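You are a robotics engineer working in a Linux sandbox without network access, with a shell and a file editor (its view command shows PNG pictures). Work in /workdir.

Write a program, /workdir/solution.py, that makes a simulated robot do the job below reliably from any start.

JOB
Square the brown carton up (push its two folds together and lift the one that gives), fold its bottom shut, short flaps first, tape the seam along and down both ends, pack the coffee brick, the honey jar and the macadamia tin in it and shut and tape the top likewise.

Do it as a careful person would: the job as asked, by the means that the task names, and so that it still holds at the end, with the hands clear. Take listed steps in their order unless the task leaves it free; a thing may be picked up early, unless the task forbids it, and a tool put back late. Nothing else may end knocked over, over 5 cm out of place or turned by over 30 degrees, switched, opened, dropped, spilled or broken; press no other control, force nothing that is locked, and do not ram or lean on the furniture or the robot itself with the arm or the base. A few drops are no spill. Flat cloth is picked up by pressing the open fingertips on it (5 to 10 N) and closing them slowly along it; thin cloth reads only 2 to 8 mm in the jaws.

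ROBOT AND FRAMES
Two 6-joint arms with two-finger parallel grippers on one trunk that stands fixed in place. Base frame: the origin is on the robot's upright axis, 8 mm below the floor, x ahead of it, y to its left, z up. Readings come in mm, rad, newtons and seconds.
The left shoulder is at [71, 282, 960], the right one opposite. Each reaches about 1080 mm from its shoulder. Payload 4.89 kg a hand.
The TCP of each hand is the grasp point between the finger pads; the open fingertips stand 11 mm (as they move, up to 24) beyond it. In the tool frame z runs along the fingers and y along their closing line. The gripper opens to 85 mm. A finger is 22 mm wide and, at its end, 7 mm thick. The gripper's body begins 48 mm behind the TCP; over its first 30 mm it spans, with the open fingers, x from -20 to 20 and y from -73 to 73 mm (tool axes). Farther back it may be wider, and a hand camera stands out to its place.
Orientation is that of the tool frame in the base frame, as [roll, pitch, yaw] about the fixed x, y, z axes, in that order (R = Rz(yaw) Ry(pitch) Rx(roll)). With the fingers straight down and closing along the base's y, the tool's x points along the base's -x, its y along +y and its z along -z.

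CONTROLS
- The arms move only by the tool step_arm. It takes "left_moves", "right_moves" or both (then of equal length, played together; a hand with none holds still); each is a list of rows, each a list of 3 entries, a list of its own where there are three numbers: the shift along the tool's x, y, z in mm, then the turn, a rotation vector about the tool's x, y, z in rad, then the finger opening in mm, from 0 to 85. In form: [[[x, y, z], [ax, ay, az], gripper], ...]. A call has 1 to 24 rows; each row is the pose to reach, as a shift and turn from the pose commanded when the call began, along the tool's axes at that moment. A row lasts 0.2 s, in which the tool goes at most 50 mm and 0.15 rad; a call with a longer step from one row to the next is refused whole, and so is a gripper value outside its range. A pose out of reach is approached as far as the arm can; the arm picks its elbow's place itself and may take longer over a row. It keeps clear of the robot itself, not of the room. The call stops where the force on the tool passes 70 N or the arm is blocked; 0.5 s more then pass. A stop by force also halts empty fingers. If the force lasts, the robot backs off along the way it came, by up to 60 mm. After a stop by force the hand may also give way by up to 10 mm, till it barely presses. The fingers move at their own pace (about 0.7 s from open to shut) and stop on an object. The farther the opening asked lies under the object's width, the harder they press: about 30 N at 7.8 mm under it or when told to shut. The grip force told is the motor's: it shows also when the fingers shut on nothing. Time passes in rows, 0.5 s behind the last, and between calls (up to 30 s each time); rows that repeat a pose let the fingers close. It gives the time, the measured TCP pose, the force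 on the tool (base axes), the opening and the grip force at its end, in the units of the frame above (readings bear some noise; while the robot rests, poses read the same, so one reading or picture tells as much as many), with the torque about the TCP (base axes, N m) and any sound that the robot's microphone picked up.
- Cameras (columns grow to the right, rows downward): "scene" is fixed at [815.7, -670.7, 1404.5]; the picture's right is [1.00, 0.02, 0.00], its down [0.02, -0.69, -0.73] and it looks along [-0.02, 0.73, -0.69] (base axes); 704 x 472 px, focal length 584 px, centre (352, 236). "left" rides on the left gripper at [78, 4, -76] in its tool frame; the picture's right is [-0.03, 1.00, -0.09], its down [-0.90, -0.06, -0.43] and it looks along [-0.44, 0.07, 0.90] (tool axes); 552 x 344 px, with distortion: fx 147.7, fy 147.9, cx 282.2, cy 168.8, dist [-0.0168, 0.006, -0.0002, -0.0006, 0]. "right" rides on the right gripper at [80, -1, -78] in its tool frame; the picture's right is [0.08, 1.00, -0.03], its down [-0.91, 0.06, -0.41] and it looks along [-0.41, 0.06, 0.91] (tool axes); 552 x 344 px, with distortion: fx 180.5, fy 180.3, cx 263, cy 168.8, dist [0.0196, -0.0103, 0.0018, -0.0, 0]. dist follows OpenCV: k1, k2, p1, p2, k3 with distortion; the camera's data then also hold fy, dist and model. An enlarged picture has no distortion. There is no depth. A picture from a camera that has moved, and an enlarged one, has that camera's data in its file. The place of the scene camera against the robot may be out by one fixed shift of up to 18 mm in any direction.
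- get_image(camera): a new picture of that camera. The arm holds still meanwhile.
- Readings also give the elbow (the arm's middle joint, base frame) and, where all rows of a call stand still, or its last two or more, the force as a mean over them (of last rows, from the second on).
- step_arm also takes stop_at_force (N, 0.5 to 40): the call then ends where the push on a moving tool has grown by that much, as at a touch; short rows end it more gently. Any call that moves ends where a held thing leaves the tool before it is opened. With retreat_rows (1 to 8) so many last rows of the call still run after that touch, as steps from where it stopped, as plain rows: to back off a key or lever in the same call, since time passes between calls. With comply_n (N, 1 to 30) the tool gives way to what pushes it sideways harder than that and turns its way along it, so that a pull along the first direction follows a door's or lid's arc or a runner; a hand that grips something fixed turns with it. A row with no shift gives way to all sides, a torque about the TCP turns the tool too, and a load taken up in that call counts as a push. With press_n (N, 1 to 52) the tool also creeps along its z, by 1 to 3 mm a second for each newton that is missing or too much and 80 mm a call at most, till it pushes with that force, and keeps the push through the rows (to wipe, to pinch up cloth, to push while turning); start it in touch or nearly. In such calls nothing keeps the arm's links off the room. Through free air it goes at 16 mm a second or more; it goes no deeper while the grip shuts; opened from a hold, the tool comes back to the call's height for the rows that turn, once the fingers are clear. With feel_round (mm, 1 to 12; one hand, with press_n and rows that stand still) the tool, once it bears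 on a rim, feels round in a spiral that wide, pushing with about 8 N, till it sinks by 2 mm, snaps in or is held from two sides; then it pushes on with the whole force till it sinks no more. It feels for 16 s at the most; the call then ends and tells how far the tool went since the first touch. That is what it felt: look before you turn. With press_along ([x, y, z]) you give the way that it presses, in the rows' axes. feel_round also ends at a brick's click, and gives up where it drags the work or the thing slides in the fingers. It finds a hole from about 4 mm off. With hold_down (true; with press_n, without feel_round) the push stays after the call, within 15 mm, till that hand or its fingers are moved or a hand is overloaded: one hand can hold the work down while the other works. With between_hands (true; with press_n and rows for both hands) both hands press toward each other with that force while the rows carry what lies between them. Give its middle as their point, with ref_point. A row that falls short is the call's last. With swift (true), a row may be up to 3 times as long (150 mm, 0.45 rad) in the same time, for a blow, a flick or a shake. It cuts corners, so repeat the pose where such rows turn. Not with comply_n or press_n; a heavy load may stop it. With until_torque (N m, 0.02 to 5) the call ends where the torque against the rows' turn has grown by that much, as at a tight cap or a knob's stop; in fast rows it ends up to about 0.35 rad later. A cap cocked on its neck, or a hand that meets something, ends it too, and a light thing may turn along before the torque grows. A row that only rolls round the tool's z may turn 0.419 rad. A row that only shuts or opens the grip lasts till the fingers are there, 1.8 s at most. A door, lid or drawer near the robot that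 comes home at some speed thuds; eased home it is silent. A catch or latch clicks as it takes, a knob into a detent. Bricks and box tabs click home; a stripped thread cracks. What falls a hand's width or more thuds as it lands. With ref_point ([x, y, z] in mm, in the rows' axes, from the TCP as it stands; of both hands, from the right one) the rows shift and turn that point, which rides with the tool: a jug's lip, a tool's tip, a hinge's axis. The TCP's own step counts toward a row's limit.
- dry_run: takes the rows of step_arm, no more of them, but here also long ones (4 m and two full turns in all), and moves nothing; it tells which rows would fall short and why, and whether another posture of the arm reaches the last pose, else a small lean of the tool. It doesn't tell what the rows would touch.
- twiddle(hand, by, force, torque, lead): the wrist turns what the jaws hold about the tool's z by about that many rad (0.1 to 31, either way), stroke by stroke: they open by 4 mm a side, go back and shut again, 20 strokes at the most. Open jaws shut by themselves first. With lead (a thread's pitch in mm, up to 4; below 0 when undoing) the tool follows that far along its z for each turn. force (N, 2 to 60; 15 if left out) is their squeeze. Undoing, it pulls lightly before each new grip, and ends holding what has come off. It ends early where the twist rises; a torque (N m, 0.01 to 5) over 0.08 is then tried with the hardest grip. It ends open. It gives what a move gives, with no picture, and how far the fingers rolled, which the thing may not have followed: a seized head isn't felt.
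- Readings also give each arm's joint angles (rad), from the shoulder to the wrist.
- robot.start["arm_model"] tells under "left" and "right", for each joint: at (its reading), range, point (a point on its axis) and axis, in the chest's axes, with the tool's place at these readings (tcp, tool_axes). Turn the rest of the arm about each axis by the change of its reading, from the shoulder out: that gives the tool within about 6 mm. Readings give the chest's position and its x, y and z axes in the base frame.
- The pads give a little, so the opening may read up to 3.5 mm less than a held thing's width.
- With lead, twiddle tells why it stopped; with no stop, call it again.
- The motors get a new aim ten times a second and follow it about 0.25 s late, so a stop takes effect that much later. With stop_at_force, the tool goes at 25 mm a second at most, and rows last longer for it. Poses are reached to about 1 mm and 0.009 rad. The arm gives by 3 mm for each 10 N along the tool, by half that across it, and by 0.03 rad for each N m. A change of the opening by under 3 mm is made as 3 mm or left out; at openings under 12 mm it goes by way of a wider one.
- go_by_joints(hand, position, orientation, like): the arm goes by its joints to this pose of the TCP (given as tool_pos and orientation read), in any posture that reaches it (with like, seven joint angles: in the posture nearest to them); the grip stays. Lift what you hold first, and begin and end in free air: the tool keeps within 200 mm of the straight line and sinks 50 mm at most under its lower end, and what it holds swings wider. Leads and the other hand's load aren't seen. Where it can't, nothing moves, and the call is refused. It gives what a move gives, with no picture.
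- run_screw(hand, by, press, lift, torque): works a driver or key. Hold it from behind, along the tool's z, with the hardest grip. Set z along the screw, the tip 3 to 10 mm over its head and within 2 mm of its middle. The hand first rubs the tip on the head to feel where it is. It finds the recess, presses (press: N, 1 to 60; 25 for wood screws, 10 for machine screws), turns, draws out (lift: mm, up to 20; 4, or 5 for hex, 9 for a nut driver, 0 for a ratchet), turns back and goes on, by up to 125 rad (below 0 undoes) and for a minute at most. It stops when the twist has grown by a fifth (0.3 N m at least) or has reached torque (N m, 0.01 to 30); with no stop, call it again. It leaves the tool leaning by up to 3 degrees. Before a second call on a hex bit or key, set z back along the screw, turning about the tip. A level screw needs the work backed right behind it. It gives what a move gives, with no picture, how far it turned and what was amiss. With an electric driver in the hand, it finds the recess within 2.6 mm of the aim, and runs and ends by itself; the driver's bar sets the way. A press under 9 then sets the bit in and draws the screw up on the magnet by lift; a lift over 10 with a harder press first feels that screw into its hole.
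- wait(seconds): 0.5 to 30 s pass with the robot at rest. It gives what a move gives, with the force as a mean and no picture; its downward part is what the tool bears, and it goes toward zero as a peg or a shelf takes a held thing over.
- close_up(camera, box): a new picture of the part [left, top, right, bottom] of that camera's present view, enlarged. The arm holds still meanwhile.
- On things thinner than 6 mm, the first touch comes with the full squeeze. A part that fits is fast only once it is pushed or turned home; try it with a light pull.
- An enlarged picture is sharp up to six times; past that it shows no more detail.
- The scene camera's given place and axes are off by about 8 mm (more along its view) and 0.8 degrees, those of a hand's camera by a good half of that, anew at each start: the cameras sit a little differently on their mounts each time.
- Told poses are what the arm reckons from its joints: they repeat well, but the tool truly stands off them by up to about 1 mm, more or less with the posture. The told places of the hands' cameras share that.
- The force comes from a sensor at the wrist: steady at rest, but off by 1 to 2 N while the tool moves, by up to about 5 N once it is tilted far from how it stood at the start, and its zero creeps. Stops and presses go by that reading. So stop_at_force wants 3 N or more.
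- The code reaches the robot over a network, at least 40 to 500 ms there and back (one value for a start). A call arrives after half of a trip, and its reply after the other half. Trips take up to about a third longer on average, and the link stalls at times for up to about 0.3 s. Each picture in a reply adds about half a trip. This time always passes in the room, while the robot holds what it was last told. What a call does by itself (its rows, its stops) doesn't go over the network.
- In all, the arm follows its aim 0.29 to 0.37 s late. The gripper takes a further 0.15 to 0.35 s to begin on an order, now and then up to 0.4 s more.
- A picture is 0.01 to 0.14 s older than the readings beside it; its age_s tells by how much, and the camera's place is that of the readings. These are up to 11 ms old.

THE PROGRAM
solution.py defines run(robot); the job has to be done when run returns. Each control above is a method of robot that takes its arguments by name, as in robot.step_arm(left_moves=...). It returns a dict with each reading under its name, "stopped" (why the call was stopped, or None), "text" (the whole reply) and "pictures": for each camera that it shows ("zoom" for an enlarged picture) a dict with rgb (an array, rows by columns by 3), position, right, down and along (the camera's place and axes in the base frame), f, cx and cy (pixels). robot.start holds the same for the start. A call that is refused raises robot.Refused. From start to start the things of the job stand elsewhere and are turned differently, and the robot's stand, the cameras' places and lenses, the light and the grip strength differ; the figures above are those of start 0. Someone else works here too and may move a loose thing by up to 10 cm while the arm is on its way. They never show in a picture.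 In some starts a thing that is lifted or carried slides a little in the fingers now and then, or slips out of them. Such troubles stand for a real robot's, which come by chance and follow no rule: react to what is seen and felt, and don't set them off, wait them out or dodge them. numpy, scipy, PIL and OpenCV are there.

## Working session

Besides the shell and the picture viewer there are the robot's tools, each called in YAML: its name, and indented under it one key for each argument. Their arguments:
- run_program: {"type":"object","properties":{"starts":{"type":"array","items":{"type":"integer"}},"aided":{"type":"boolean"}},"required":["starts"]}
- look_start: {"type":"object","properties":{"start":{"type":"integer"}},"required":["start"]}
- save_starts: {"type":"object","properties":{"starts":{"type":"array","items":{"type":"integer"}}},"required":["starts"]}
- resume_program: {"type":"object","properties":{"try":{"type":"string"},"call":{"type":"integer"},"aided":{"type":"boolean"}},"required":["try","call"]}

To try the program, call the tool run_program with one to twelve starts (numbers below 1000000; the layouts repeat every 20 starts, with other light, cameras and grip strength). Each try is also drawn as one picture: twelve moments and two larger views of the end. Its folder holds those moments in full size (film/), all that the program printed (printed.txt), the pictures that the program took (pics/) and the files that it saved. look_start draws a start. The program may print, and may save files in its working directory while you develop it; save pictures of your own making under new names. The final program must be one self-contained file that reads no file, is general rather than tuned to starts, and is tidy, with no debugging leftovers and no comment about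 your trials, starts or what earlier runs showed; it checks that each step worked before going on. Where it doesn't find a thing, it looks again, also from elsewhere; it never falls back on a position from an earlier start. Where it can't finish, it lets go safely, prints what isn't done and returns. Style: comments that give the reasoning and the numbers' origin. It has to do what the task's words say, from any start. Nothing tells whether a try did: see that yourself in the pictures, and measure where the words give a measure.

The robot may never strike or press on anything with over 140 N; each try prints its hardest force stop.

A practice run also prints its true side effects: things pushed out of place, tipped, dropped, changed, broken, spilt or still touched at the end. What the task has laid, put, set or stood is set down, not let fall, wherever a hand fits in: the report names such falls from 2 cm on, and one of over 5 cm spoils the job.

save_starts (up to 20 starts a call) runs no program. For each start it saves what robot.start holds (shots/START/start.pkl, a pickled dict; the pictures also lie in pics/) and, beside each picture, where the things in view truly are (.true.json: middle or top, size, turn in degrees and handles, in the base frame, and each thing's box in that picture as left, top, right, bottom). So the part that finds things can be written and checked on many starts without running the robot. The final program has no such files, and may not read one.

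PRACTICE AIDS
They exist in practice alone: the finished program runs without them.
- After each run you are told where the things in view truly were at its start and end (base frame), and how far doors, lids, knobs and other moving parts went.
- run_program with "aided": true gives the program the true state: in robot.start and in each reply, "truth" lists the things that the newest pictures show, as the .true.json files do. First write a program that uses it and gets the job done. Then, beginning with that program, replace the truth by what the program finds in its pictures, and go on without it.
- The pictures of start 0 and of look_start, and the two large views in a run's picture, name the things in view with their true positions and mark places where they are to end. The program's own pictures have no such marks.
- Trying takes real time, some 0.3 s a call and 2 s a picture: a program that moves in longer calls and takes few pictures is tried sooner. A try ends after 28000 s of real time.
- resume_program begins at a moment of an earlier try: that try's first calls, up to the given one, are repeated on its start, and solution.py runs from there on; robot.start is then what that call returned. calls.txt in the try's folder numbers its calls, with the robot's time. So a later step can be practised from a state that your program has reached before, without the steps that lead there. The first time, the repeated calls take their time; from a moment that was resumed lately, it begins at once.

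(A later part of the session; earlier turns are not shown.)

```bash
cd /workdir && ls . src dev && wc -l src/* && cat src/a_base.py
```

```text
.:
dev
pics
runs
shots
solution.py
src
start0
state
view

dev:
__pycache__
fake.py
geo.py
last.sh
lay.py
lib.py
mk.py
mont.py
t1.py
t2.py

src:
a_base.py
b_things.py
c_truth.py
d_job.py
z_dev.py
  278 src/a_base.py
   32 src/b_things.py
   26 src/c_truth.py
  495 src/d_job.py
   66 src/z_dev.py
  897 total
"""Erect a flat carton, tape its bottom, pack three goods in it and tape its top.

Units are mm, newtons and degrees.  Work on the carton is written in its own frame: x along its
length towards the robot's right, y across it away from the robot, z up from the table.
"""
import re
from typing import NamedTuple

import cv2
import numpy as np
from scipy.optimize import least_squares
from scipy.spatial.transform import Rotation

HANDS = ('left', 'right')
SIDE = {'left': -1, 'right': 1}  # the end of the carton that each hand works at
X, Y, Z = np.eye(3)


class Trouble(Exception):
    """A step did not work out."""


# ---------------------------------------------------------------------------------- geometry

def vec(*values):
    return np.array(values, float)


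def norm(v):
    return float(np.linalg.norm(v))


def unit(v):
    return v / norm(v)


def sin(degrees):
    return np.sin(np.radians(degrees))


def cos(degrees):
    return np.cos(np.radians(degrees))


def heading(v):
    return float(np.degrees(np.arctan2(v[1], v[0])))


def wrap(degrees, period=360):
    return (degrees + period / 2) % period - period / 2


def rot(axis, degrees):
    return Rotation.from_rotvec(unit(axis) * np.radians(degrees)).as_matrix()


def rotvec(matrix):
    return Rotation.from_matrix(matrix).as_rotvec()


def steps(first, last, most):
    """Even steps of at most `most`, from after `first` up to `last`."""
    return np.linspace(first, last, max(1, int(np.ceil(abs(last - first) / most))) + 1)[1:]


class Pose(NamedTuple):
    """A hand's TCP position, its orientation and its finger opening."""
    p: np.ndarray
    R: np.ndarray
    g: float

    def moved(self, shift):
        return self._replace(p=self.p + shift)

    def up(self, height):
        return self.moved(height * Z)

    def back(self, distance):
        return self.moved(-distance * self.R[:, 2])

    def grip(self, opening):
        return self._replace(g=opening)

    def turned(self, turn, about):
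        return Pose(about + turn @ (self.p - about), turn @ self.R, self.g)

    def towards(self, other, part):
        turn = Rotation.from_rotvec(part * rotvec(self.R.T @ other.R)).as_matrix()
        return Pose(self.p + part * (other.p - self.p), self.R @ turn, other.g)


class Place(NamedTuple):
    """An upright frame on the table.  Calling it takes a local point or pose to the base frame."""
    o: np.ndarray
    yaw: float

    @property
    def R(self):
        return rot(Z, self.yaw)

    def __call__(self, local):
        if isinstance(local, Pose):
            return Pose(self(local.p), self.R @ local.R, local.g)
        return self.o + np.asarray(local, float) @ self.R.T

    def local(self, point):
        return (point - self.o) @ self.R

    def shifted(self, x, y=0):
        return Place(self((x, y, 0)), self.yaw)

    def towards(self, other, part):
        return Place(self.o + part * (other.o - self.o), self.yaw + part * wrap(other.yaw - self.yaw))


# ------------------------------------------------------------------------ the arms and hands

FINGER = 11  # half a finger's width


def attitude(camera, lean=0):
    """Fingers down, the camera on the side with that heading, the wrist leaning to that side."""
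    return rot(Z, camera) @ rot(X, 180) @ rot(Y, -lean)


def finger_length(opening):
    """How far the fingertips stand beyond the TCP; the linkage draws them in as it opens."""
    return float(np.interp(opening, (0, 30, 45, 60, 75, 85), (24, 23.7, 22, 19, 15, 11.2)))


def tips_at(point, R, opening, edge=0):
    """The pose with the fingertips at a point: their camera-side edge (1), the other (-1) or the middle."""
    return Pose(vec(*point) - R @ vec(edge * FINGER, 0, finger_length(opening)), R, opening)


# Link lengths from robot.start['arm_model']; the left arm mirrors the right one.
SHOULDER = {hand: vec(60, -420 * SIDE[hand], 960) for hand in HANDS}
ARM_LENGTH, WRIST_ASIDE, WRIST_LINK, HAND_LENGTH = 425 + 392, 134, 100, 242
MOST_ROLL = 172  # the last joint ends at 175 degrees either way


def wrist_link(hand, p, fingers):
    """Where the forearm ends (from the shoulder), and the direction of the link that follows it."""
    wrist = p - HAND_LENGTH * fingers - SHOULDER[hand]
    aside = np.degrees(np.arcsin(min(1, WRIST_ASIDE / norm(wrist[:2]))))
    across = rot(Z, heading(wrist) - SIDE[hand] * aside) @ Y
    link = unit(np.cross(fingers, across))
    return wrist - WRIST_LINK * link - (wrist @ across) * across, link


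def roll_of(hand, pose):
    """The angle of the last joint in a pose."""
    link = wrist_link(hand, pose.p, pose.R[:, 2])[1]
    return heading((-link @ pose.R[:, 0], link @ pose.R[:, 1]))


def rolled(hand, p, fingers, roll):
    """The orientation with the fingers pointing that way and the last joint at that angle."""
    link = wrist_link(hand, p, fingers)[1]
    return np.column_stack([-link, np.cross(link, fingers), fingers]) @ rot(Z, roll)


def stretch(hand, pose):
    """How straight the arm is in a pose: 1 is the end of its reach."""
    return norm(wrist_link(hand, pose.p, pose.R[:, 2])[0]) / ARM_LENGTH


def reachable(hand, *poses):
    return all(stretch(hand, pose) < 0.985 and abs(roll_of(hand, pose)) < MOST_ROLL for pose in poses)


# Row lengths.  A stop takes effect 0.3 s late and the arm is about 3 N/mm stiff, so only at
# the slow pace does a touch that was not expected stay harmless.
FAST, STEADY, SLOW = 48, 24, 10


class Arms:
    """Moves both hands through poses in the base frame and keeps the newest readings."""

    def __init__(self, robot):
        self.robot = robot
        self.readings = dict(robot.start)
        self.heard = []
        self.aim = {hand: self.pose(hand) for hand in HANDS}  # where each hand is meant to be
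        self.sent = dict(self.aim)  # what the robot's rows count from: a stop resets it for both hands

    def call(self, control, **arguments):
        reply = getattr(self.robot, control)(**arguments)
        self.readings.update(reply)
        for line in re.findall(r'^heard:(.*)$', reply['text'], re.M):
            self.heard += re.findall(r'\w+', line)
        return reply

    def pose(self, hand):
        R = Rotation.from_euler('xyz', self.readings[hand + '_orientation']).as_matrix()
        opening = float(np.clip(self.readings[hand + '_grip_width'], 0, 85))
        return Pose(vec(*self.readings[hand + '_tool_pos']), R, opening)

    def force(self, hand):
        return vec(*self.readings[hand + '_wrist_force'])

    def rows(self, ways, pace):
        """Cut the ways into rows; both hands pass their n-th waypoints together."""
        rows, here = [], dict(self.aim)
        most_turn = min(0.145, pace / 130)
        for i in range(max(map(len, ways.values()))):
            goal = {hand: way[i] if i < len(way) else here[hand] for hand, way in ways.items()}
            need = max(max(norm(goal[h].p - here[h].p) / pace, norm(rotvec(here[h].R.T @ goal[h].R)) / most_turn)
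                       for h in HANDS)
            count = max(1, int(np.ceil(need)))
            rows += [{h: here[h].towards(goal[h], (k + 1) / count) for h in HANDS} for k in range(count)]
            here = goal
        return rows

    def move(self, left=(), right=(), pace=FAST, touch=None):
        """Go through the waypoints; with `touch`, only until that force is felt, and tell whether it was."""
        ways = {'left': list(left), 'right': list(right)}
        rows = self.rows(ways, pace)
        while rows:
            batch = rows[:24]
            arguments = {} if touch is None else {'stop_at_force': touch}
            for hand, (p, R, _) in self.sent.items():
                arguments[hand + '_moves'] = [
                    [(R.T @ (row[hand].p - p)).tolist(), rotvec(R.T @ row[hand].R).tolist(), float(row[hand].g)]
                    for row in batch]
            reply = self.call('step_arm', **arguments)
            why = reply['stopped'] or ('out of reach' in reply['text'] and 'a pose is out of reach')
            if not why:
                self.aim, self.sent, rows = dict(batch[-1]), dict(batch[-1]), rows[24:]
                continue
            done = int(np.argmin([sum(norm(row[h].p - self.pose(h).p) for h in HANDS) for row in batch]))
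            self.sent = {hand: self.pose(hand).grip(batch[done][hand].g) for hand in HANDS}
            self.aim.update({hand: self.sent[hand] for hand in HANDS if ways[hand]})
            if 'held thing' in why:
                # Also told when card springs away from a finger; who holds something checks the grip.
                rows = rows[min(done + 1, len(rows) - 1):] if pace < FAST / 2 else rows[done:]
            elif touch and reply['stopped']:
                return True
            else:
                raise Trouble(why)
        return False

    def swing(self, hand, goal, start=None):
        """A straight way to a pose on which the last joint turns round the side where it has no end stop."""
        start = start or self.aim[hand]
        rolls = roll_of(hand, start), roll_of(hand, goal)
        way = []
        for part in np.arange(1, 6) / 6:
            p = start.towards(goal, part).p
            fingers = unit((1 - part) * start.R[:, 2] + part * goal.R[:, 2])
            way.append(Pose(p, rolled(hand, p, fingers, np.interp(part, (0, 1), rolls)), goal.g))
        return way + [goal]

    def travel(self, **goals):
        self.move(**{hand: self.swing(hand, goal) for hand, goal in goals.items()})

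    def set_grip(self, hand, opening):
        """Open or shut the fingers in place and tell the opening that they come to."""
        self.move(**{hand: [self.aim[hand].grip(opening)] * 2})
        return self.pose(hand).g

    def press(self, hands, way, newtons, zero, limit, stiffness=3.5):
        """Creep that way until each hand pushes with that force over its `zero` reading.

        Unlike a stop by force this leaves the other hand's hold alone.
        """
        start = dict(self.aim)
        for _ in range(20):
            missing = {hand: newtons + (self.force(hand) - zero[hand]) @ way for hand in hands}
            if all(abs(lack) < 0.7 + 0.1 * newtons for lack in missing.values()):
                return
            if any((self.aim[hand].p - start[hand].p) @ way > limit for hand in hands):
                raise Trouble('there is nothing to press on')
            self.move(pace=SLOW, **{hand: [self.aim[hand].moved(way * np.clip(lack / stiffness, -5, 5))]
                                    for hand, lack in missing.items()})

    def picture(self, camera):
        return self.call('get_image', camera=camera)['pictures'][camera]
```

```bash
cd /workdir && cat src/b_things.py src/c_truth.py src/z_dev.py dev/mk.py dev/last.sh
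```

```text
# -------------------------------------------------------------------------------- the things

# The carton as measured with the hands.  Flat, it runs from its left fold over the hinge between
# the lower walls to its right fold.  Erected, sizes go to the middle of the 4 mm board.
FLAT_LENGTH, FLAT_WIDTH, FLAT_HEIGHT = 360, 252, 12
LONG_WALL, SHORT_WALL, BOARD = 210, 150, 4
HALF_LENGTH, HALF_WIDTH, WALL_HEIGHT, FLAP = 107, 77, 102, 75
ON_FLAPS, ON_SIDE, ON_BOTTOM = 127, 77, 53  # height of the walls' middle in the three ways it stands


class Good(NamedTuple):
    name: str
    length: float
    width: float
    height: float
    slot: float  # its place along the carton; the gaps between the three and the walls come out even


BRICK = Good('coffee brick', 100, 50, 50, 0)
JAR = Good('honey jar', 51, 51, 66, 64)
TIN = Good('macadamia tin', 55, 55, 58, -64)
GOODS = (BRICK, JAR, TIN)

# The tape gun lies on its side.  Its frame: x from the handle to the roller, y to the side where
# the tape comes off, z up; the origin is the middle of its outline.
GUN_HEIGHT = 58
GUN_OUTLINE = np.array([(-153, -31, 0), (-153, -9, 0), (-2, 45, 0), (36, 62, 0), (74, 45, 0), (154, -40, 0), (150, -63, 0)])
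GUN_GRIP, GUN_ROLLER, ROLLER_RADIUS = vec(-54, -20, 0), vec(141.5, -50.5, 0), 12.5
# Taken at 45 degrees, the handle's tail rests against the palm, so the heavy head cannot droop.
GUN_HOLD = attitude(0, -45)


class Eyes:
    def __init__(self, arms):
        self.arms = arms
        self.table = 740

    def _t(self, hand, name):
        self.arms.picture(hand)
        for t in self.arms.readings['truth']:
            if t['name'] == name:
                return t
        note('NOT IN TRUTH', name)
        return _J['T'].get(name)

    def flat(self, hand):
        t = self._t(hand, 'brown carton')
        return t and Place(vec(*t['centre'][:2], self.table), t['yaw']).shifted(75)

    def goods(self, hand):
        self.arms.picture(hand)
        return {g: Place(vec(*t['centre'][:2], self.table), t['yaw']) for t in _J['T'].values() for g in GOODS if g.name == t['name']}

    def gun(self, hand):
        t = self._t(hand, 'red tape gun')
        return t and Place(vec(*t['centre'][:2], self.table), t['yaw'])


# ---- development tail
import sys, pickle, os, traceback
np.set_printoptions(precision=1, suppress=True, linewidth=200)
_J = {}
_call = Arms.call
def _counted(self, control, **k):
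    r = _call(self, control, **k); _J['n'] += 1
    for t in r.get('truth') or []: _J['T'][t['name'].replace('brown carton ', '')] = t
    if control in ('get_image', 'close_up'):
        pickle.dump(dict(pic=list(r['pictures'].values())[0], cam=k['camera'], truth=r.get('truth'), T=dict(_J['T']), pose={h: tuple(self.pose(h)) for h in HANDS}, stage=_J['stage'],
                         by=[f.name for f in traceback.extract_stack()[-6:-2]]), open(f"pic{_J['n']:04d}.pkl", 'wb'))
    ex = [l for l in r['text'].split('\n') if l.startswith('heard') and set(re.findall(r'\w+', l)) - {'heard', 'rip'}]
    if ex or (r['stopped'] and 'stop_at_force' not in k): print(f"  [{_J['n']}]", (r['stopped'] or '')[:100], ex or '')
    return r
Arms.call = _counted
def _fmt(x):
    if isinstance(x, Place): return f"({x.o[0]:.0f},{x.o[1]:.0f},{x.yaw:.0f})"
    if isinstance(x, Pose): return f"P{x.p.round()}"
    if isinstance(x, (float, np.floating)): return f"{x:.1f}"
    if isinstance(x, dict): return ' '.join(_fmt(v) for v in x.values())
    if isinstance(x, (list, tuple, type({}.values()))): return ' '.join(map(_fmt, x))
    return str(x)
def note(*a):
    T = _J['T']; j = _J['job']; o = {k: t['now'] for k, t in T.items() if 'now' in t}; s = ''
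    live = {t['name'].replace('brown carton ', '') for t in j.arms.readings.get('truth') or []}
    if 'brown carton' in live:
        c = T['brown carton']; w = [o[k] for k in ('left wall', 'right wall') if k in live] + [180 - o[k] for k in ('back wall',) if k in live]
        s = f"th{w[0] if w else 0:.0f} " + ' '.join(e[0] + ':' + ','.join(f"{o[n]:.0f}" if (n := f'{q} {e} flap') in live else '?' for q in ('left', 'right', 'front', 'back')) for e in ('bottom', 'top'))
        if 'back wall' in live and w[0] > 60:
            m = j.box.local((vec(*c['centre']) + T['back wall']['centre']) / 2); s += f" box{m.round().astype(int)} {wrap(c['yaw'] - j.box.yaw, 180):.0f}/{c['tilt']}"
        else: s += f" c={[int(v) for v in c['centre']]} {c['yaw']:.0f}/{c['tilt']}"
    F = ' '.join(h[0].upper() + ','.join(f"{v:.0f}" for v in j.arms.force(h) @ j.box.R) for h in HANDS)
    print(_J['n'], _fmt(a), '|', s, F)
def shot(cam='scene'):
    if DEV.get('shots', 1): _J['job'].arms.picture(cam)
def _pack(x):
    if isinstance(x, (Pose, Place)): return ('#' + type(x).__name__, tuple(x))
    if isinstance(x, Good): return ('#Good', x.name)
    if isinstance(x, dict): return {_pack(k): _pack(v) for k, v in x.items()}
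    if isinstance(x, list): return [_pack(v) for v in x]
    return x
def _unpack(x):
    if isinstance(x, tuple) and len(x) == 2 and isinstance(x[0], str) and x[0][0] == '#':
        return next(g for g in GOODS if g.name == x[1]) if x[0] == '#Good' else globals()[x[0][1:]](*x[1])
    if isinstance(x, dict): return {_unpack(k): _unpack(v) for k, v in x.items()}
    if isinstance(x, list): return [_unpack(v) for v in x]
    return x
def run(robot):
    sys.stdout = open('log.txt', 'w', buffering=1)
    _J.update(n=0, T={}, stage=''); job = _J['job'] = Job(robot); names = list(Job.STEPS)
    first = DEV.get('first') or names[0]
    if DEV.get('state'):
        S = _unpack(pickle.load(open(DEV['state'], 'rb'))); _J['n'] = S['n']; _J['T'] = S['T']
        job.__dict__.update(S['job']); job.eyes.__dict__.update(S['eyes']); job.arms.aim = S['aim']; job.arms.sent = S['sent']; job.arms.picture('scene')
    for name in names[names.index(first):names.index(DEV.get('last') or names[-1]) + 1] + [None]:
        nxt = name or (names + ['end'])[names.index(_J['stage']) + 1]
        pickle.dump(_pack(dict(n=_J['n'], T=_J['T'], job={k: v for k, v in job.__dict__.items() if k not in ('arms', 'eyes')}, eyes={k: v for k, v in job.eyes.__dict__.items() if k != 'arms'},
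                               aim=job.arms.aim, sent=job.arms.sent)), open(f'state_{nxt}.pkl', 'wb'))
        print(f"== {nxt} at call {_J['n']} t={job.arms.readings['time_s']}")
        if not name: break
        _J['stage'] = name
        try: getattr(job, name)()
        except Exception as e:
            print('FAIL', repr(e)[:300], [f'{f.name}:{f.lineno}' for f in traceback.extract_tb(e.__traceback__)][1:]); job.arms.picture('scene'); note('fail'); break
"""mk.py [from=RUN:stage] [last=stage] [eyes=truth|vision] [shots=0]"""
import sys,glob,re
a=dict(x.split('=') for x in sys.argv[1:]); D={'last':a.get('last'),'shots':int(a.get('shots',1))}
if 'from' in a:
    r,st=a['from'].split(':'); run=glob.glob(f'/workdir/runs/{r}' if '_' in r else f'/workdir/runs/{int(r):03d}_*')[0]
    D.update(first=st,state=f'{run}/state_{st}.pkl'); print('resume',run.split('/')[-1],re.search(f'== {st} at call (\\d+)',open(run+'/log.txt').read()).group(1))
D.update({k:v for k,v in a.items() if k not in('from','last','shots')})
parts=['a_base','b_things','c_'+a.get('eyes','truth'),'d_job','z_dev']
s=''.join(open(f'/workdir/src/{p}.py').read() for p in parts)+f'DEV = {D!r}\n'
compile(s,'s','exec'); open('/workdir/solution.py','w').write(s)
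cd /workdir; r=$(ls -d runs/* | tail -1); echo $r; cat $r/log.txt | cut -c1-${1:-170}; tail -1 $r/calls.txt
```

```bash
cd /workdir && sed -n 1,330p src/d_job.py
```

```text
# ----------------------------------------------------------------------------------- the job

FREE, TIGHT = HALF_LENGTH + 28, HALF_LENGTH - 4  # fingertips beside the end walls; 6 mm into each gives 14 N


def beside_ends(hand, height, pitch, reach):
    """Two fingertips before the middle of an end wall, pointing `pitch` below level, wrist leaning out."""
    side = SIDE[hand]
    pose = tips_at((side * reach, 0, height), attitude(90 - 90 * side, 22), 60, -1)
    return pose.turned(rot(X, 90 - pitch), height * Z)


def on_flap(inward, crease, angle, radius):
    """A point on the outer face of a flap that is folded `angle` towards `inward`."""
    hinge = crease * Z - inward * (HALF_LENGTH if inward[0] else HALF_WIDTH)
    return hinge + rot(np.cross(Z, inward), angle) @ (radius * Z - BOARD / 2 * inward)


def gun_at(x, height, tilt, skew=0, y=0):
    """The hand that holds the gun's roller there, to roll leftwards, the handle `tilt` ahead of upright."""
    gun = rot(Z, skew) @ rot(Y, -tilt) @ np.column_stack([-Z, X, -Y])
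    return Pose(vec(x, y, height) + gun @ (GUN_GRIP - GUN_ROLLER), gun @ GUN_HOLD, 0)


class Job:
    def __init__(self, robot):
        self.arms = Arms(robot)
        self.eyes = Eyes(self.arms)
        self.goods = {}
        self.flat = self.gun_home = None

    def spot(self, x, y, yaw=0):
        return Place(vec(x, y, self.eyes.table), yaw)

    @property
    def bench(self):
        """Where the carton is squared: all of it on the table, both folds in reach, clear of the gun."""
        gun = self.gun_home(GUN_OUTLINE)[:, 1].max()
        return self.spot(822, max(-70, gun + 255), -90)

    @property
    def stand(self):
        """Where it is turned over and packed."""
        return self.spot(790, -60, -92)

    @property
    def box(self):
        """Where it is shut: askew, so that the gun reaches both ends with the wrist free."""
        return self.spot(798, -50, -66)

    def overview(self, hand, y):
        return Pose(self.spot(730, y)(340 * Z), attitude(180), 85)

    def rest(self, *hands):
        self.arms.travel(**{hand: self.overview(hand, -75 - 330 * SIDE[hand]) for hand in hands})

    # ------------------------------------------------------------------------ getting ready

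    def survey(self):
        arms, eyes = self.arms, self.eyes
        arms.travel(left=self.overview('left', 190), right=self.overview('right', -490))
        self.goods = eyes.goods('left')
        self.gun_home = eyes.gun('right')
        arms.travel(right=self.overview('right', -170))
        self.flat = eyes.flat('right')
        top = self.flat(tips_at((50, -30, FLAT_HEIGHT), attitude(180 - self.flat.yaw), 60))
        arms.travel(right=top.up(20))
        if not arms.move(right=[top.up(-20)], pace=2, touch=4):
            raise Trouble('no table')
        eyes.table += arms.pose('right').p[2] - top.p[2]
        self.flat, self.gun_home = (self.spot(*p.o[:2], p.yaw) for p in (self.flat, self.gun_home))
        self.goods = {g: self.spot(*p.o[:2], p.yaw) for g, p in self.goods.items()}
        note('table', eyes.table, self.flat, self.gun_home, self.goods.values())
        self.rest('right')

    def in_the_way(self, point, radius):
        """Whether a thing there would meet the carton, or a low hand with its camera, during the work."""
        for place, reach in ((self.flat, 195), (self.bench, 245), (self.stand, 245), (self.box, 200)):
            x, y, _ = place.local(point)
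            if x > -reach - radius and abs(y) < 140 + radius:
                return True
        return False

    def clear_table(self):
        for good in sorted(GOODS, key=lambda good: -self.goods[good].o[1]):
            if self.in_the_way(self.goods[good].o, good.length / 2):
                self.put_aside(good)
        self.rest('left')

    def room_at(self, point, but):
        """The distance from a point on the table to the nearest other good."""
        room = 1000
        for good, place in self.goods.items():
            if good is not but:
                x, y, _ = np.abs(place.local(point))
                edge = norm((max(0, x - 50), max(0, y - 25))) if good is BRICK else norm((x, y)) - good.width / 2
                room = min(room, edge)
        return room

    def grasps(self, good, place, leans, offset=0):
        """Ways to take a good near its top, those first that leave the fingers room and the wrist at ease."""
        found = []
        headings = (0, 180) if good is BRICK else range(0, 360, 15)
        for lean in leans:
            for camera in headings:
                R = attitude(camera, lean)
                pose = place(Pose((good.height - 14) * Z - offset * rot(Z, camera) @ X, R, good.width + 24))
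                room = min(self.room_at(pose.p + s * (pose.g / 2 + 7) * pose.R[:, 1], good) for s in (-1, 1))
                if room > 18 and reachable('left', pose, pose.back(80)):
                    found.append((abs(lean) + abs(roll_of('left', pose)) / 20 - min(room, 40) / 4, pose))
        return [pose for _, pose in sorted(found, key=lambda pair: pair[0])]

    def take(self, good, grasp):
        arms = self.arms
        above = grasp.back(80).up(20)
        arms.travel(left=above)
        self.eyes.goods('left')
        arms.move(left=[grasp.back(50)], pace=STEADY)
        arms.move(left=[grasp], pace=SLOW)
        width = arms.set_grip('left', good.width - 8)
        note('took', good.name, width)
        return abs(width - good.width) < 6

    def set_down(self, hand, pose, opening):
        """Lower what a hand holds until it is borne, and let go."""
        arms = self.arms
        if not arms.move(**{hand: [pose.up(-8)]}, pace=3, touch=4):
            raise Trouble('nothing bears what the hand holds')
        note('set down', arms.pose(hand).p - pose.p)
        arms.set_grip(hand, opening)

    def put_aside(self, good):
        """Move a good to the nearest free place from which it can be packed."""
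        arms, place = self.arms, self.goods[good]
        grasp = self.grasps(good, place, (0, 10, -10, 20, -20, -30, -40))[0]
        spots = [self.spot(x, y) for x in range(730, 900, 20) for y in range(180, 350, 20)]
        spots = [spot for spot in spots if not self.in_the_way(spot.o, good.length / 2)]
        spot = min(spots, key=lambda spot: norm(spot.o - place.o) - 5 * min(self.room_at(spot.o, good), 75))
        if not self.take(good, grasp):
            raise Trouble('missed')
        held = arms.aim['left']
        # The camera ends on the robot's side, where the wrist is most at ease.
        turn = wrap(heading(SHOULDER['left'] - spot.o) - heading(held.R[:, 0]))
        down = held.turned(rot(Z, turn), place.o).moved(spot.o - place.o)
        arms.move(left=[held.up(10), held.back(60).up(30)], pace=STEADY)
        arms.travel(left=down.up(85))
        arms.move(left=[down.up(6)], pace=STEADY)
        self.set_down('left', down, good.width + 20)
        self.goods[good] = Place(spot.o, place.yaw + turn)
        arms.move(left=[arms.aim['left'].back(90)])

    def fetch_carton(self):
        """Slide the flat carton to the bench under both hands: card holds better on the pads than on wood."""
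        arms = self.arms
        goal = self.bench.shifted(FLAT_LENGTH / 2 - LONG_WALL / 2 - 60)
        flat = self.flat
        way = [flat.towards(goal, part) for part in steps(0, 1, 0.1)]
        holds = {}
        for hand, x in (('left', -130), ('right', 110)):
            options = (tips_at((x, -15, FLAT_HEIGHT), attitude(heading(SHOULDER[hand] - flat.o) - way[4].yaw, lean), 40, np.sign(lean))
                       for lean in (0, 10, 20, 30))
            holds[hand] = next(hold for hold in options if reachable(hand, flat(hold).up(40), goal(hold).up(40)))
        arms.travel(**{hand: flat(hold).back(50).up(40) for hand, hold in holds.items()})
        arms.move(**{hand: [flat(hold).up(6)] for hand, hold in holds.items()}, pace=STEADY)
        arms.press(HANDS, -Z, 12, {hand: arms.force(hand) for hand in HANDS}, 20)
        note('pressed')
        sink = {hand: arms.aim[hand].p[2] - flat(holds[hand]).p[2] for hand in HANDS}
        arms.move(**{hand: [place(holds[hand]).up(sink[hand]) for place in way] for hand in HANDS}, pace=SLOW)
        note('dragged', goal.shifted(-75))
        arms.move(**{hand: [arms.aim[hand].up(40)] for hand in HANDS})
        arms.travel(left=self.overview('left', 220), right=self.overview('right', -110).up(-40))
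        self.flat = self.eyes.flat('right')

    # ----------------------------------------------------------------------------- squaring

    def square(self):
        """Push the two folds together and lift the right one, then bend the creases far enough to stay."""
        arms = self.arms
        tube = self.flat.shifted(-FLAT_LENGTH / 2)  # a frame at the left fold

        def left_fold(shift=0, lean=0):
            return tube(tips_at((shift, 0, 2 + 2 * FINGER * sin(lean)), attitude(180, lean), 60, -1)).up(lift['left'])

        def right_fold(angle, shift=0):
            # Past 30 degrees the fingertips move to 12 mm under the fold, so as not to slip over it.
            radius = np.interp(angle, (30, 65), (SHORT_WALL, 138))
            x = LONG_WALL + (SHORT_WALL if angle < 90 else radius) * cos(angle) + 3 * sin(angle)
            height = max(2, radius * sin(angle) + np.interp(angle, (30, 65), (-3, 3)))
            return tube(tips_at((x + shift, 0, height), attitude(0), 60, -1)).up(lift['right'])

        lift = dict.fromkeys(HANDS, 0)
        beside = {'left': left_fold(-14), 'right': right_fold(0, 14)}
        arms.travel(**{hand: pose.up(90) for hand, pose in beside.items()})
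        arms.move(**{hand: [pose.up(8)] for hand, pose in beside.items()}, pace=STEADY)
        for hand, pose in beside.items():  # the folds are 9 mm high, so each hand feels for the table
            if not arms.move(**{hand: [pose.up(-10)]}, pace=2, touch=4):
                raise Trouble('no table')
            lift[hand] = arms.pose(hand).p[2] + 2 - pose.p[2]
            arms.aim[hand] = pose.up(lift[hand])
        note('lift', lift)
        # Each arm gives 2.2 N/mm, and the flat carton only opens under about 50 N.
        plan = ((0, -14), (0, 24), (10, 24), (15, 17), (20, 11), (30, 5), (45, 2.5), (60, 1.5))
        for angle, overlap in plan:
            arms.move(left=[left_fold(overlap)], right=[right_fold(angle, -overlap)], pace=5)
        # The left hand leans away from the rising wall, and both move on so that it needs no more room.
        plan = ((65, 12, 8), (75, 32, 18), (90, 60, 27))
        arms.move(left=[left_fold(shift - 2, lean) for _, shift, lean in plan],
                  right=[right_fold(angle, shift) for angle, shift, _ in plan], pace=SLOW)
        note('90')
        tube = tube.shifted(60)
        arms.move(right=[right_fold(angle) for angle in steps(90, 22, 12)], pace=STEADY)
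        note('back')
        pin = tube(tips_at((117, -118, BOARD), attitude(-90, 42), 34, 1))
        outside = pin.moved(tube.R @ vec(0, -45, 10))
        clear = left_fold(-20, 27).up(150)
        arms.move(left=[left_fold(-20, 27).up(10), clear] + arms.swing('left', outside.up(150).moved(tube.R @ vec(-40, -20, 0)), clear))
        arms.move(left=[outside, pin.up(8)], pace=STEADY)
        arms.press(['left'], -Z, 20, {'left': arms.force('left')}, 25)
        note('pinned')
        arms.move(right=[right_fold(angle) for angle in steps(22, 135, 10)], pace=SLOW)
        note('bent')
        arms.call('wait', seconds=10)
        arms.move(right=[right_fold(angle) for angle in steps(135, 60, 10)], pace=SLOW)
        note('unbent')
        arms.move(left=[pin.up(8), outside], right=[right_fold(60, 20)], pace=STEADY)
        self.tube = tube.shifted(LONG_WALL / 2)
        arms.move(left=[outside.moved(tube.R @ vec(x, -20, 90)) for x in (-40, -220)])
        note('free')

    def by_the_ends(self, *poses, pace=STEADY):
        """Move both hands through (place, height, pitch, reach) poses beside the end walls."""
        self.arms.move(pace=pace, **{hand: [place(beside_ends(hand, *rest)) for place, *rest in poses]
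                                     for hand in HANDS})

    def clasp(self, place, height, pitch):
        """Take the carton between the hands.  Two fingertips on each end wall square it and centre it."""
        arms = self.arms
        arms.travel(**{hand: place(beside_ends(hand, height + 40, pitch, FREE + 20)) for hand in HANDS})
        self.by_the_ends((place, height, pitch, FREE))
        self.by_the_ends((place, height, pitch, TIGHT), pace=5)
        note('clasped')

    def unclasp(self, place, height, pitch):
        """Lower the carton until the table bears it, and let go."""
        arms = self.arms
        self.by_the_ends((place, height + 6, pitch, TIGHT))
        zero = sum(arms.force(hand)[2] for hand in HANDS)
        for height in np.arange(height + 3, height - 12, -2):
            self.by_the_ends((place, height, pitch, TIGHT))
            if sum(arms.force(hand)[2] for hand in HANDS) - zero > 4:
                break
        self.by_the_ends((place, height + 1, pitch, TIGHT + 10), (place, height + 1, pitch, FREE), pace=SLOW)
        note('released', height)

    def quarter_turn(self, start, before, after):
        """Turn the carton's near side up and set it on the stand."""
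        goal = self.stand
        low = 24  # any flatter, and the forearms come down on the table's edge
        high = 162  # its corners swing on a radius of 149 mm
        self.clasp(start, before, low)
        self.by_the_ends(*[(start.towards(goal, part), high, low + 90 * part, TIGHT) for part in np.linspace(0, 1, 15)])
        self.unclasp(goal, after, low + 90)

    def bring_to_box(self, start, height):
        """Slide the standing carton to where it is shut."""
        self.clasp(start, height + 15, 85)
        self.by_the_ends(*[(start.towards(self.box, part), height + 16, 85, TIGHT) for part in steps(0, 1, 0.15)], pace=SLOW)
        self.by_the_ends((self.box, height + 15, 85, TIGHT), (self.box, height + 15, 85, FREE), pace=SLOW)
        note('placed')

    def stand_up(self):
        self.quarter_turn(self.tube, ON_SIDE, ON_FLAPS)
        self.bring_to_box(self.stand, ON_FLAPS)

    def turn_over(self):
        self.arms.travel(**{hand: self.box(beside_ends(hand, 270, 70, FREE + 60)) for hand in HANDS})
        self.quarter_turn(self.box, ON_FLAPS, ON_SIDE)
        self.quarter_turn(self.stand, ON_SIDE, ON_BOTTOM)

    # ------------------------------------------------------------------------------ packing

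    def pack(self):
        arms, box = self.arms, self.stand
        arms.move(**{hand: [box(beside_ends(hand, 230, 80, FREE + 40))] for hand in HANDS})
        self.rest(*HANDS)
        for good in GOODS:
            self.goods.update(self.eyes.goods('left'))
            place = self.goods[good]
            # The hand with its camera is 140 mm deep: it fits across the carton only with the camera
            # over the brick, and at an end only with the camera towards the middle.
            offset, lean = (30, 0) if good is BRICK else (0, 10)
            if not self.grasps(good, place, [lean], offset):
                self.put_aside(good)
                place = self.goods[good]
            self.take(good, self.grasps(good, place, [lean], offset)[0])
            camera = 90 + 90 * np.sign(good.slot)
            goal = box(Pose(vec(good.slot, -offset, 2 * BOARD + good.height - 14), attitude(camera, lean), good.width - 8))
            above = goal.up(185)
            held = arms.aim['left']
            arms.move(left=[held.up(20), held.up(190)])
            arms.travel(left=above.moved(-max(0, good.slot - 25) * box.R @ X))
            arms.picture('left'); arms.picture('right')
            arms.move(left=[goal.up(110).moved(-max(0, good.slot - 50) * box.R @ X)], pace=SLOW); note('in')
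            arms.move(left=[goal.up(65)], pace=SLOW); note('in')
            arms.move(left=[goal.up(6)], pace=SLOW); note('in'); shot()
            self.set_down('left', goal, good.width + 12)
            arms.move(left=[goal.up(65).grip(good.width + 12), above.moved(-max(0, good.slot - 25) * box.R @ X).grip(good.width + 12)], pace=STEADY)
            note('packed', box.local(vec(*_J['T'][good.name]['centre'])))
            del self.goods[good]
            self.rest('left')

    def fold_top(self):
        self.arms.travel(**{hand: self.stand(beside_ends(hand, 230, 85, FREE + 30)) for hand in HANDS})
        self.bring_to_box(self.stand, ON_BOTTOM)
        self.fold_flaps(ON_BOTTOM)

    def tape_top(self):
        self.tape(ON_BOTTOM)

    # -------------------------------------------------------------------------------- flaps

    def fold_flaps(self, middle):
        """Fold the upper flaps in, short ones first; the left hand ends holding the long ones down.

        Folded card springs half way back, so one hand always keeps what has been gained.
        """
        arms, box = self.arms, self.box
        crease = middle + WALL_HEIGHT / 2
```

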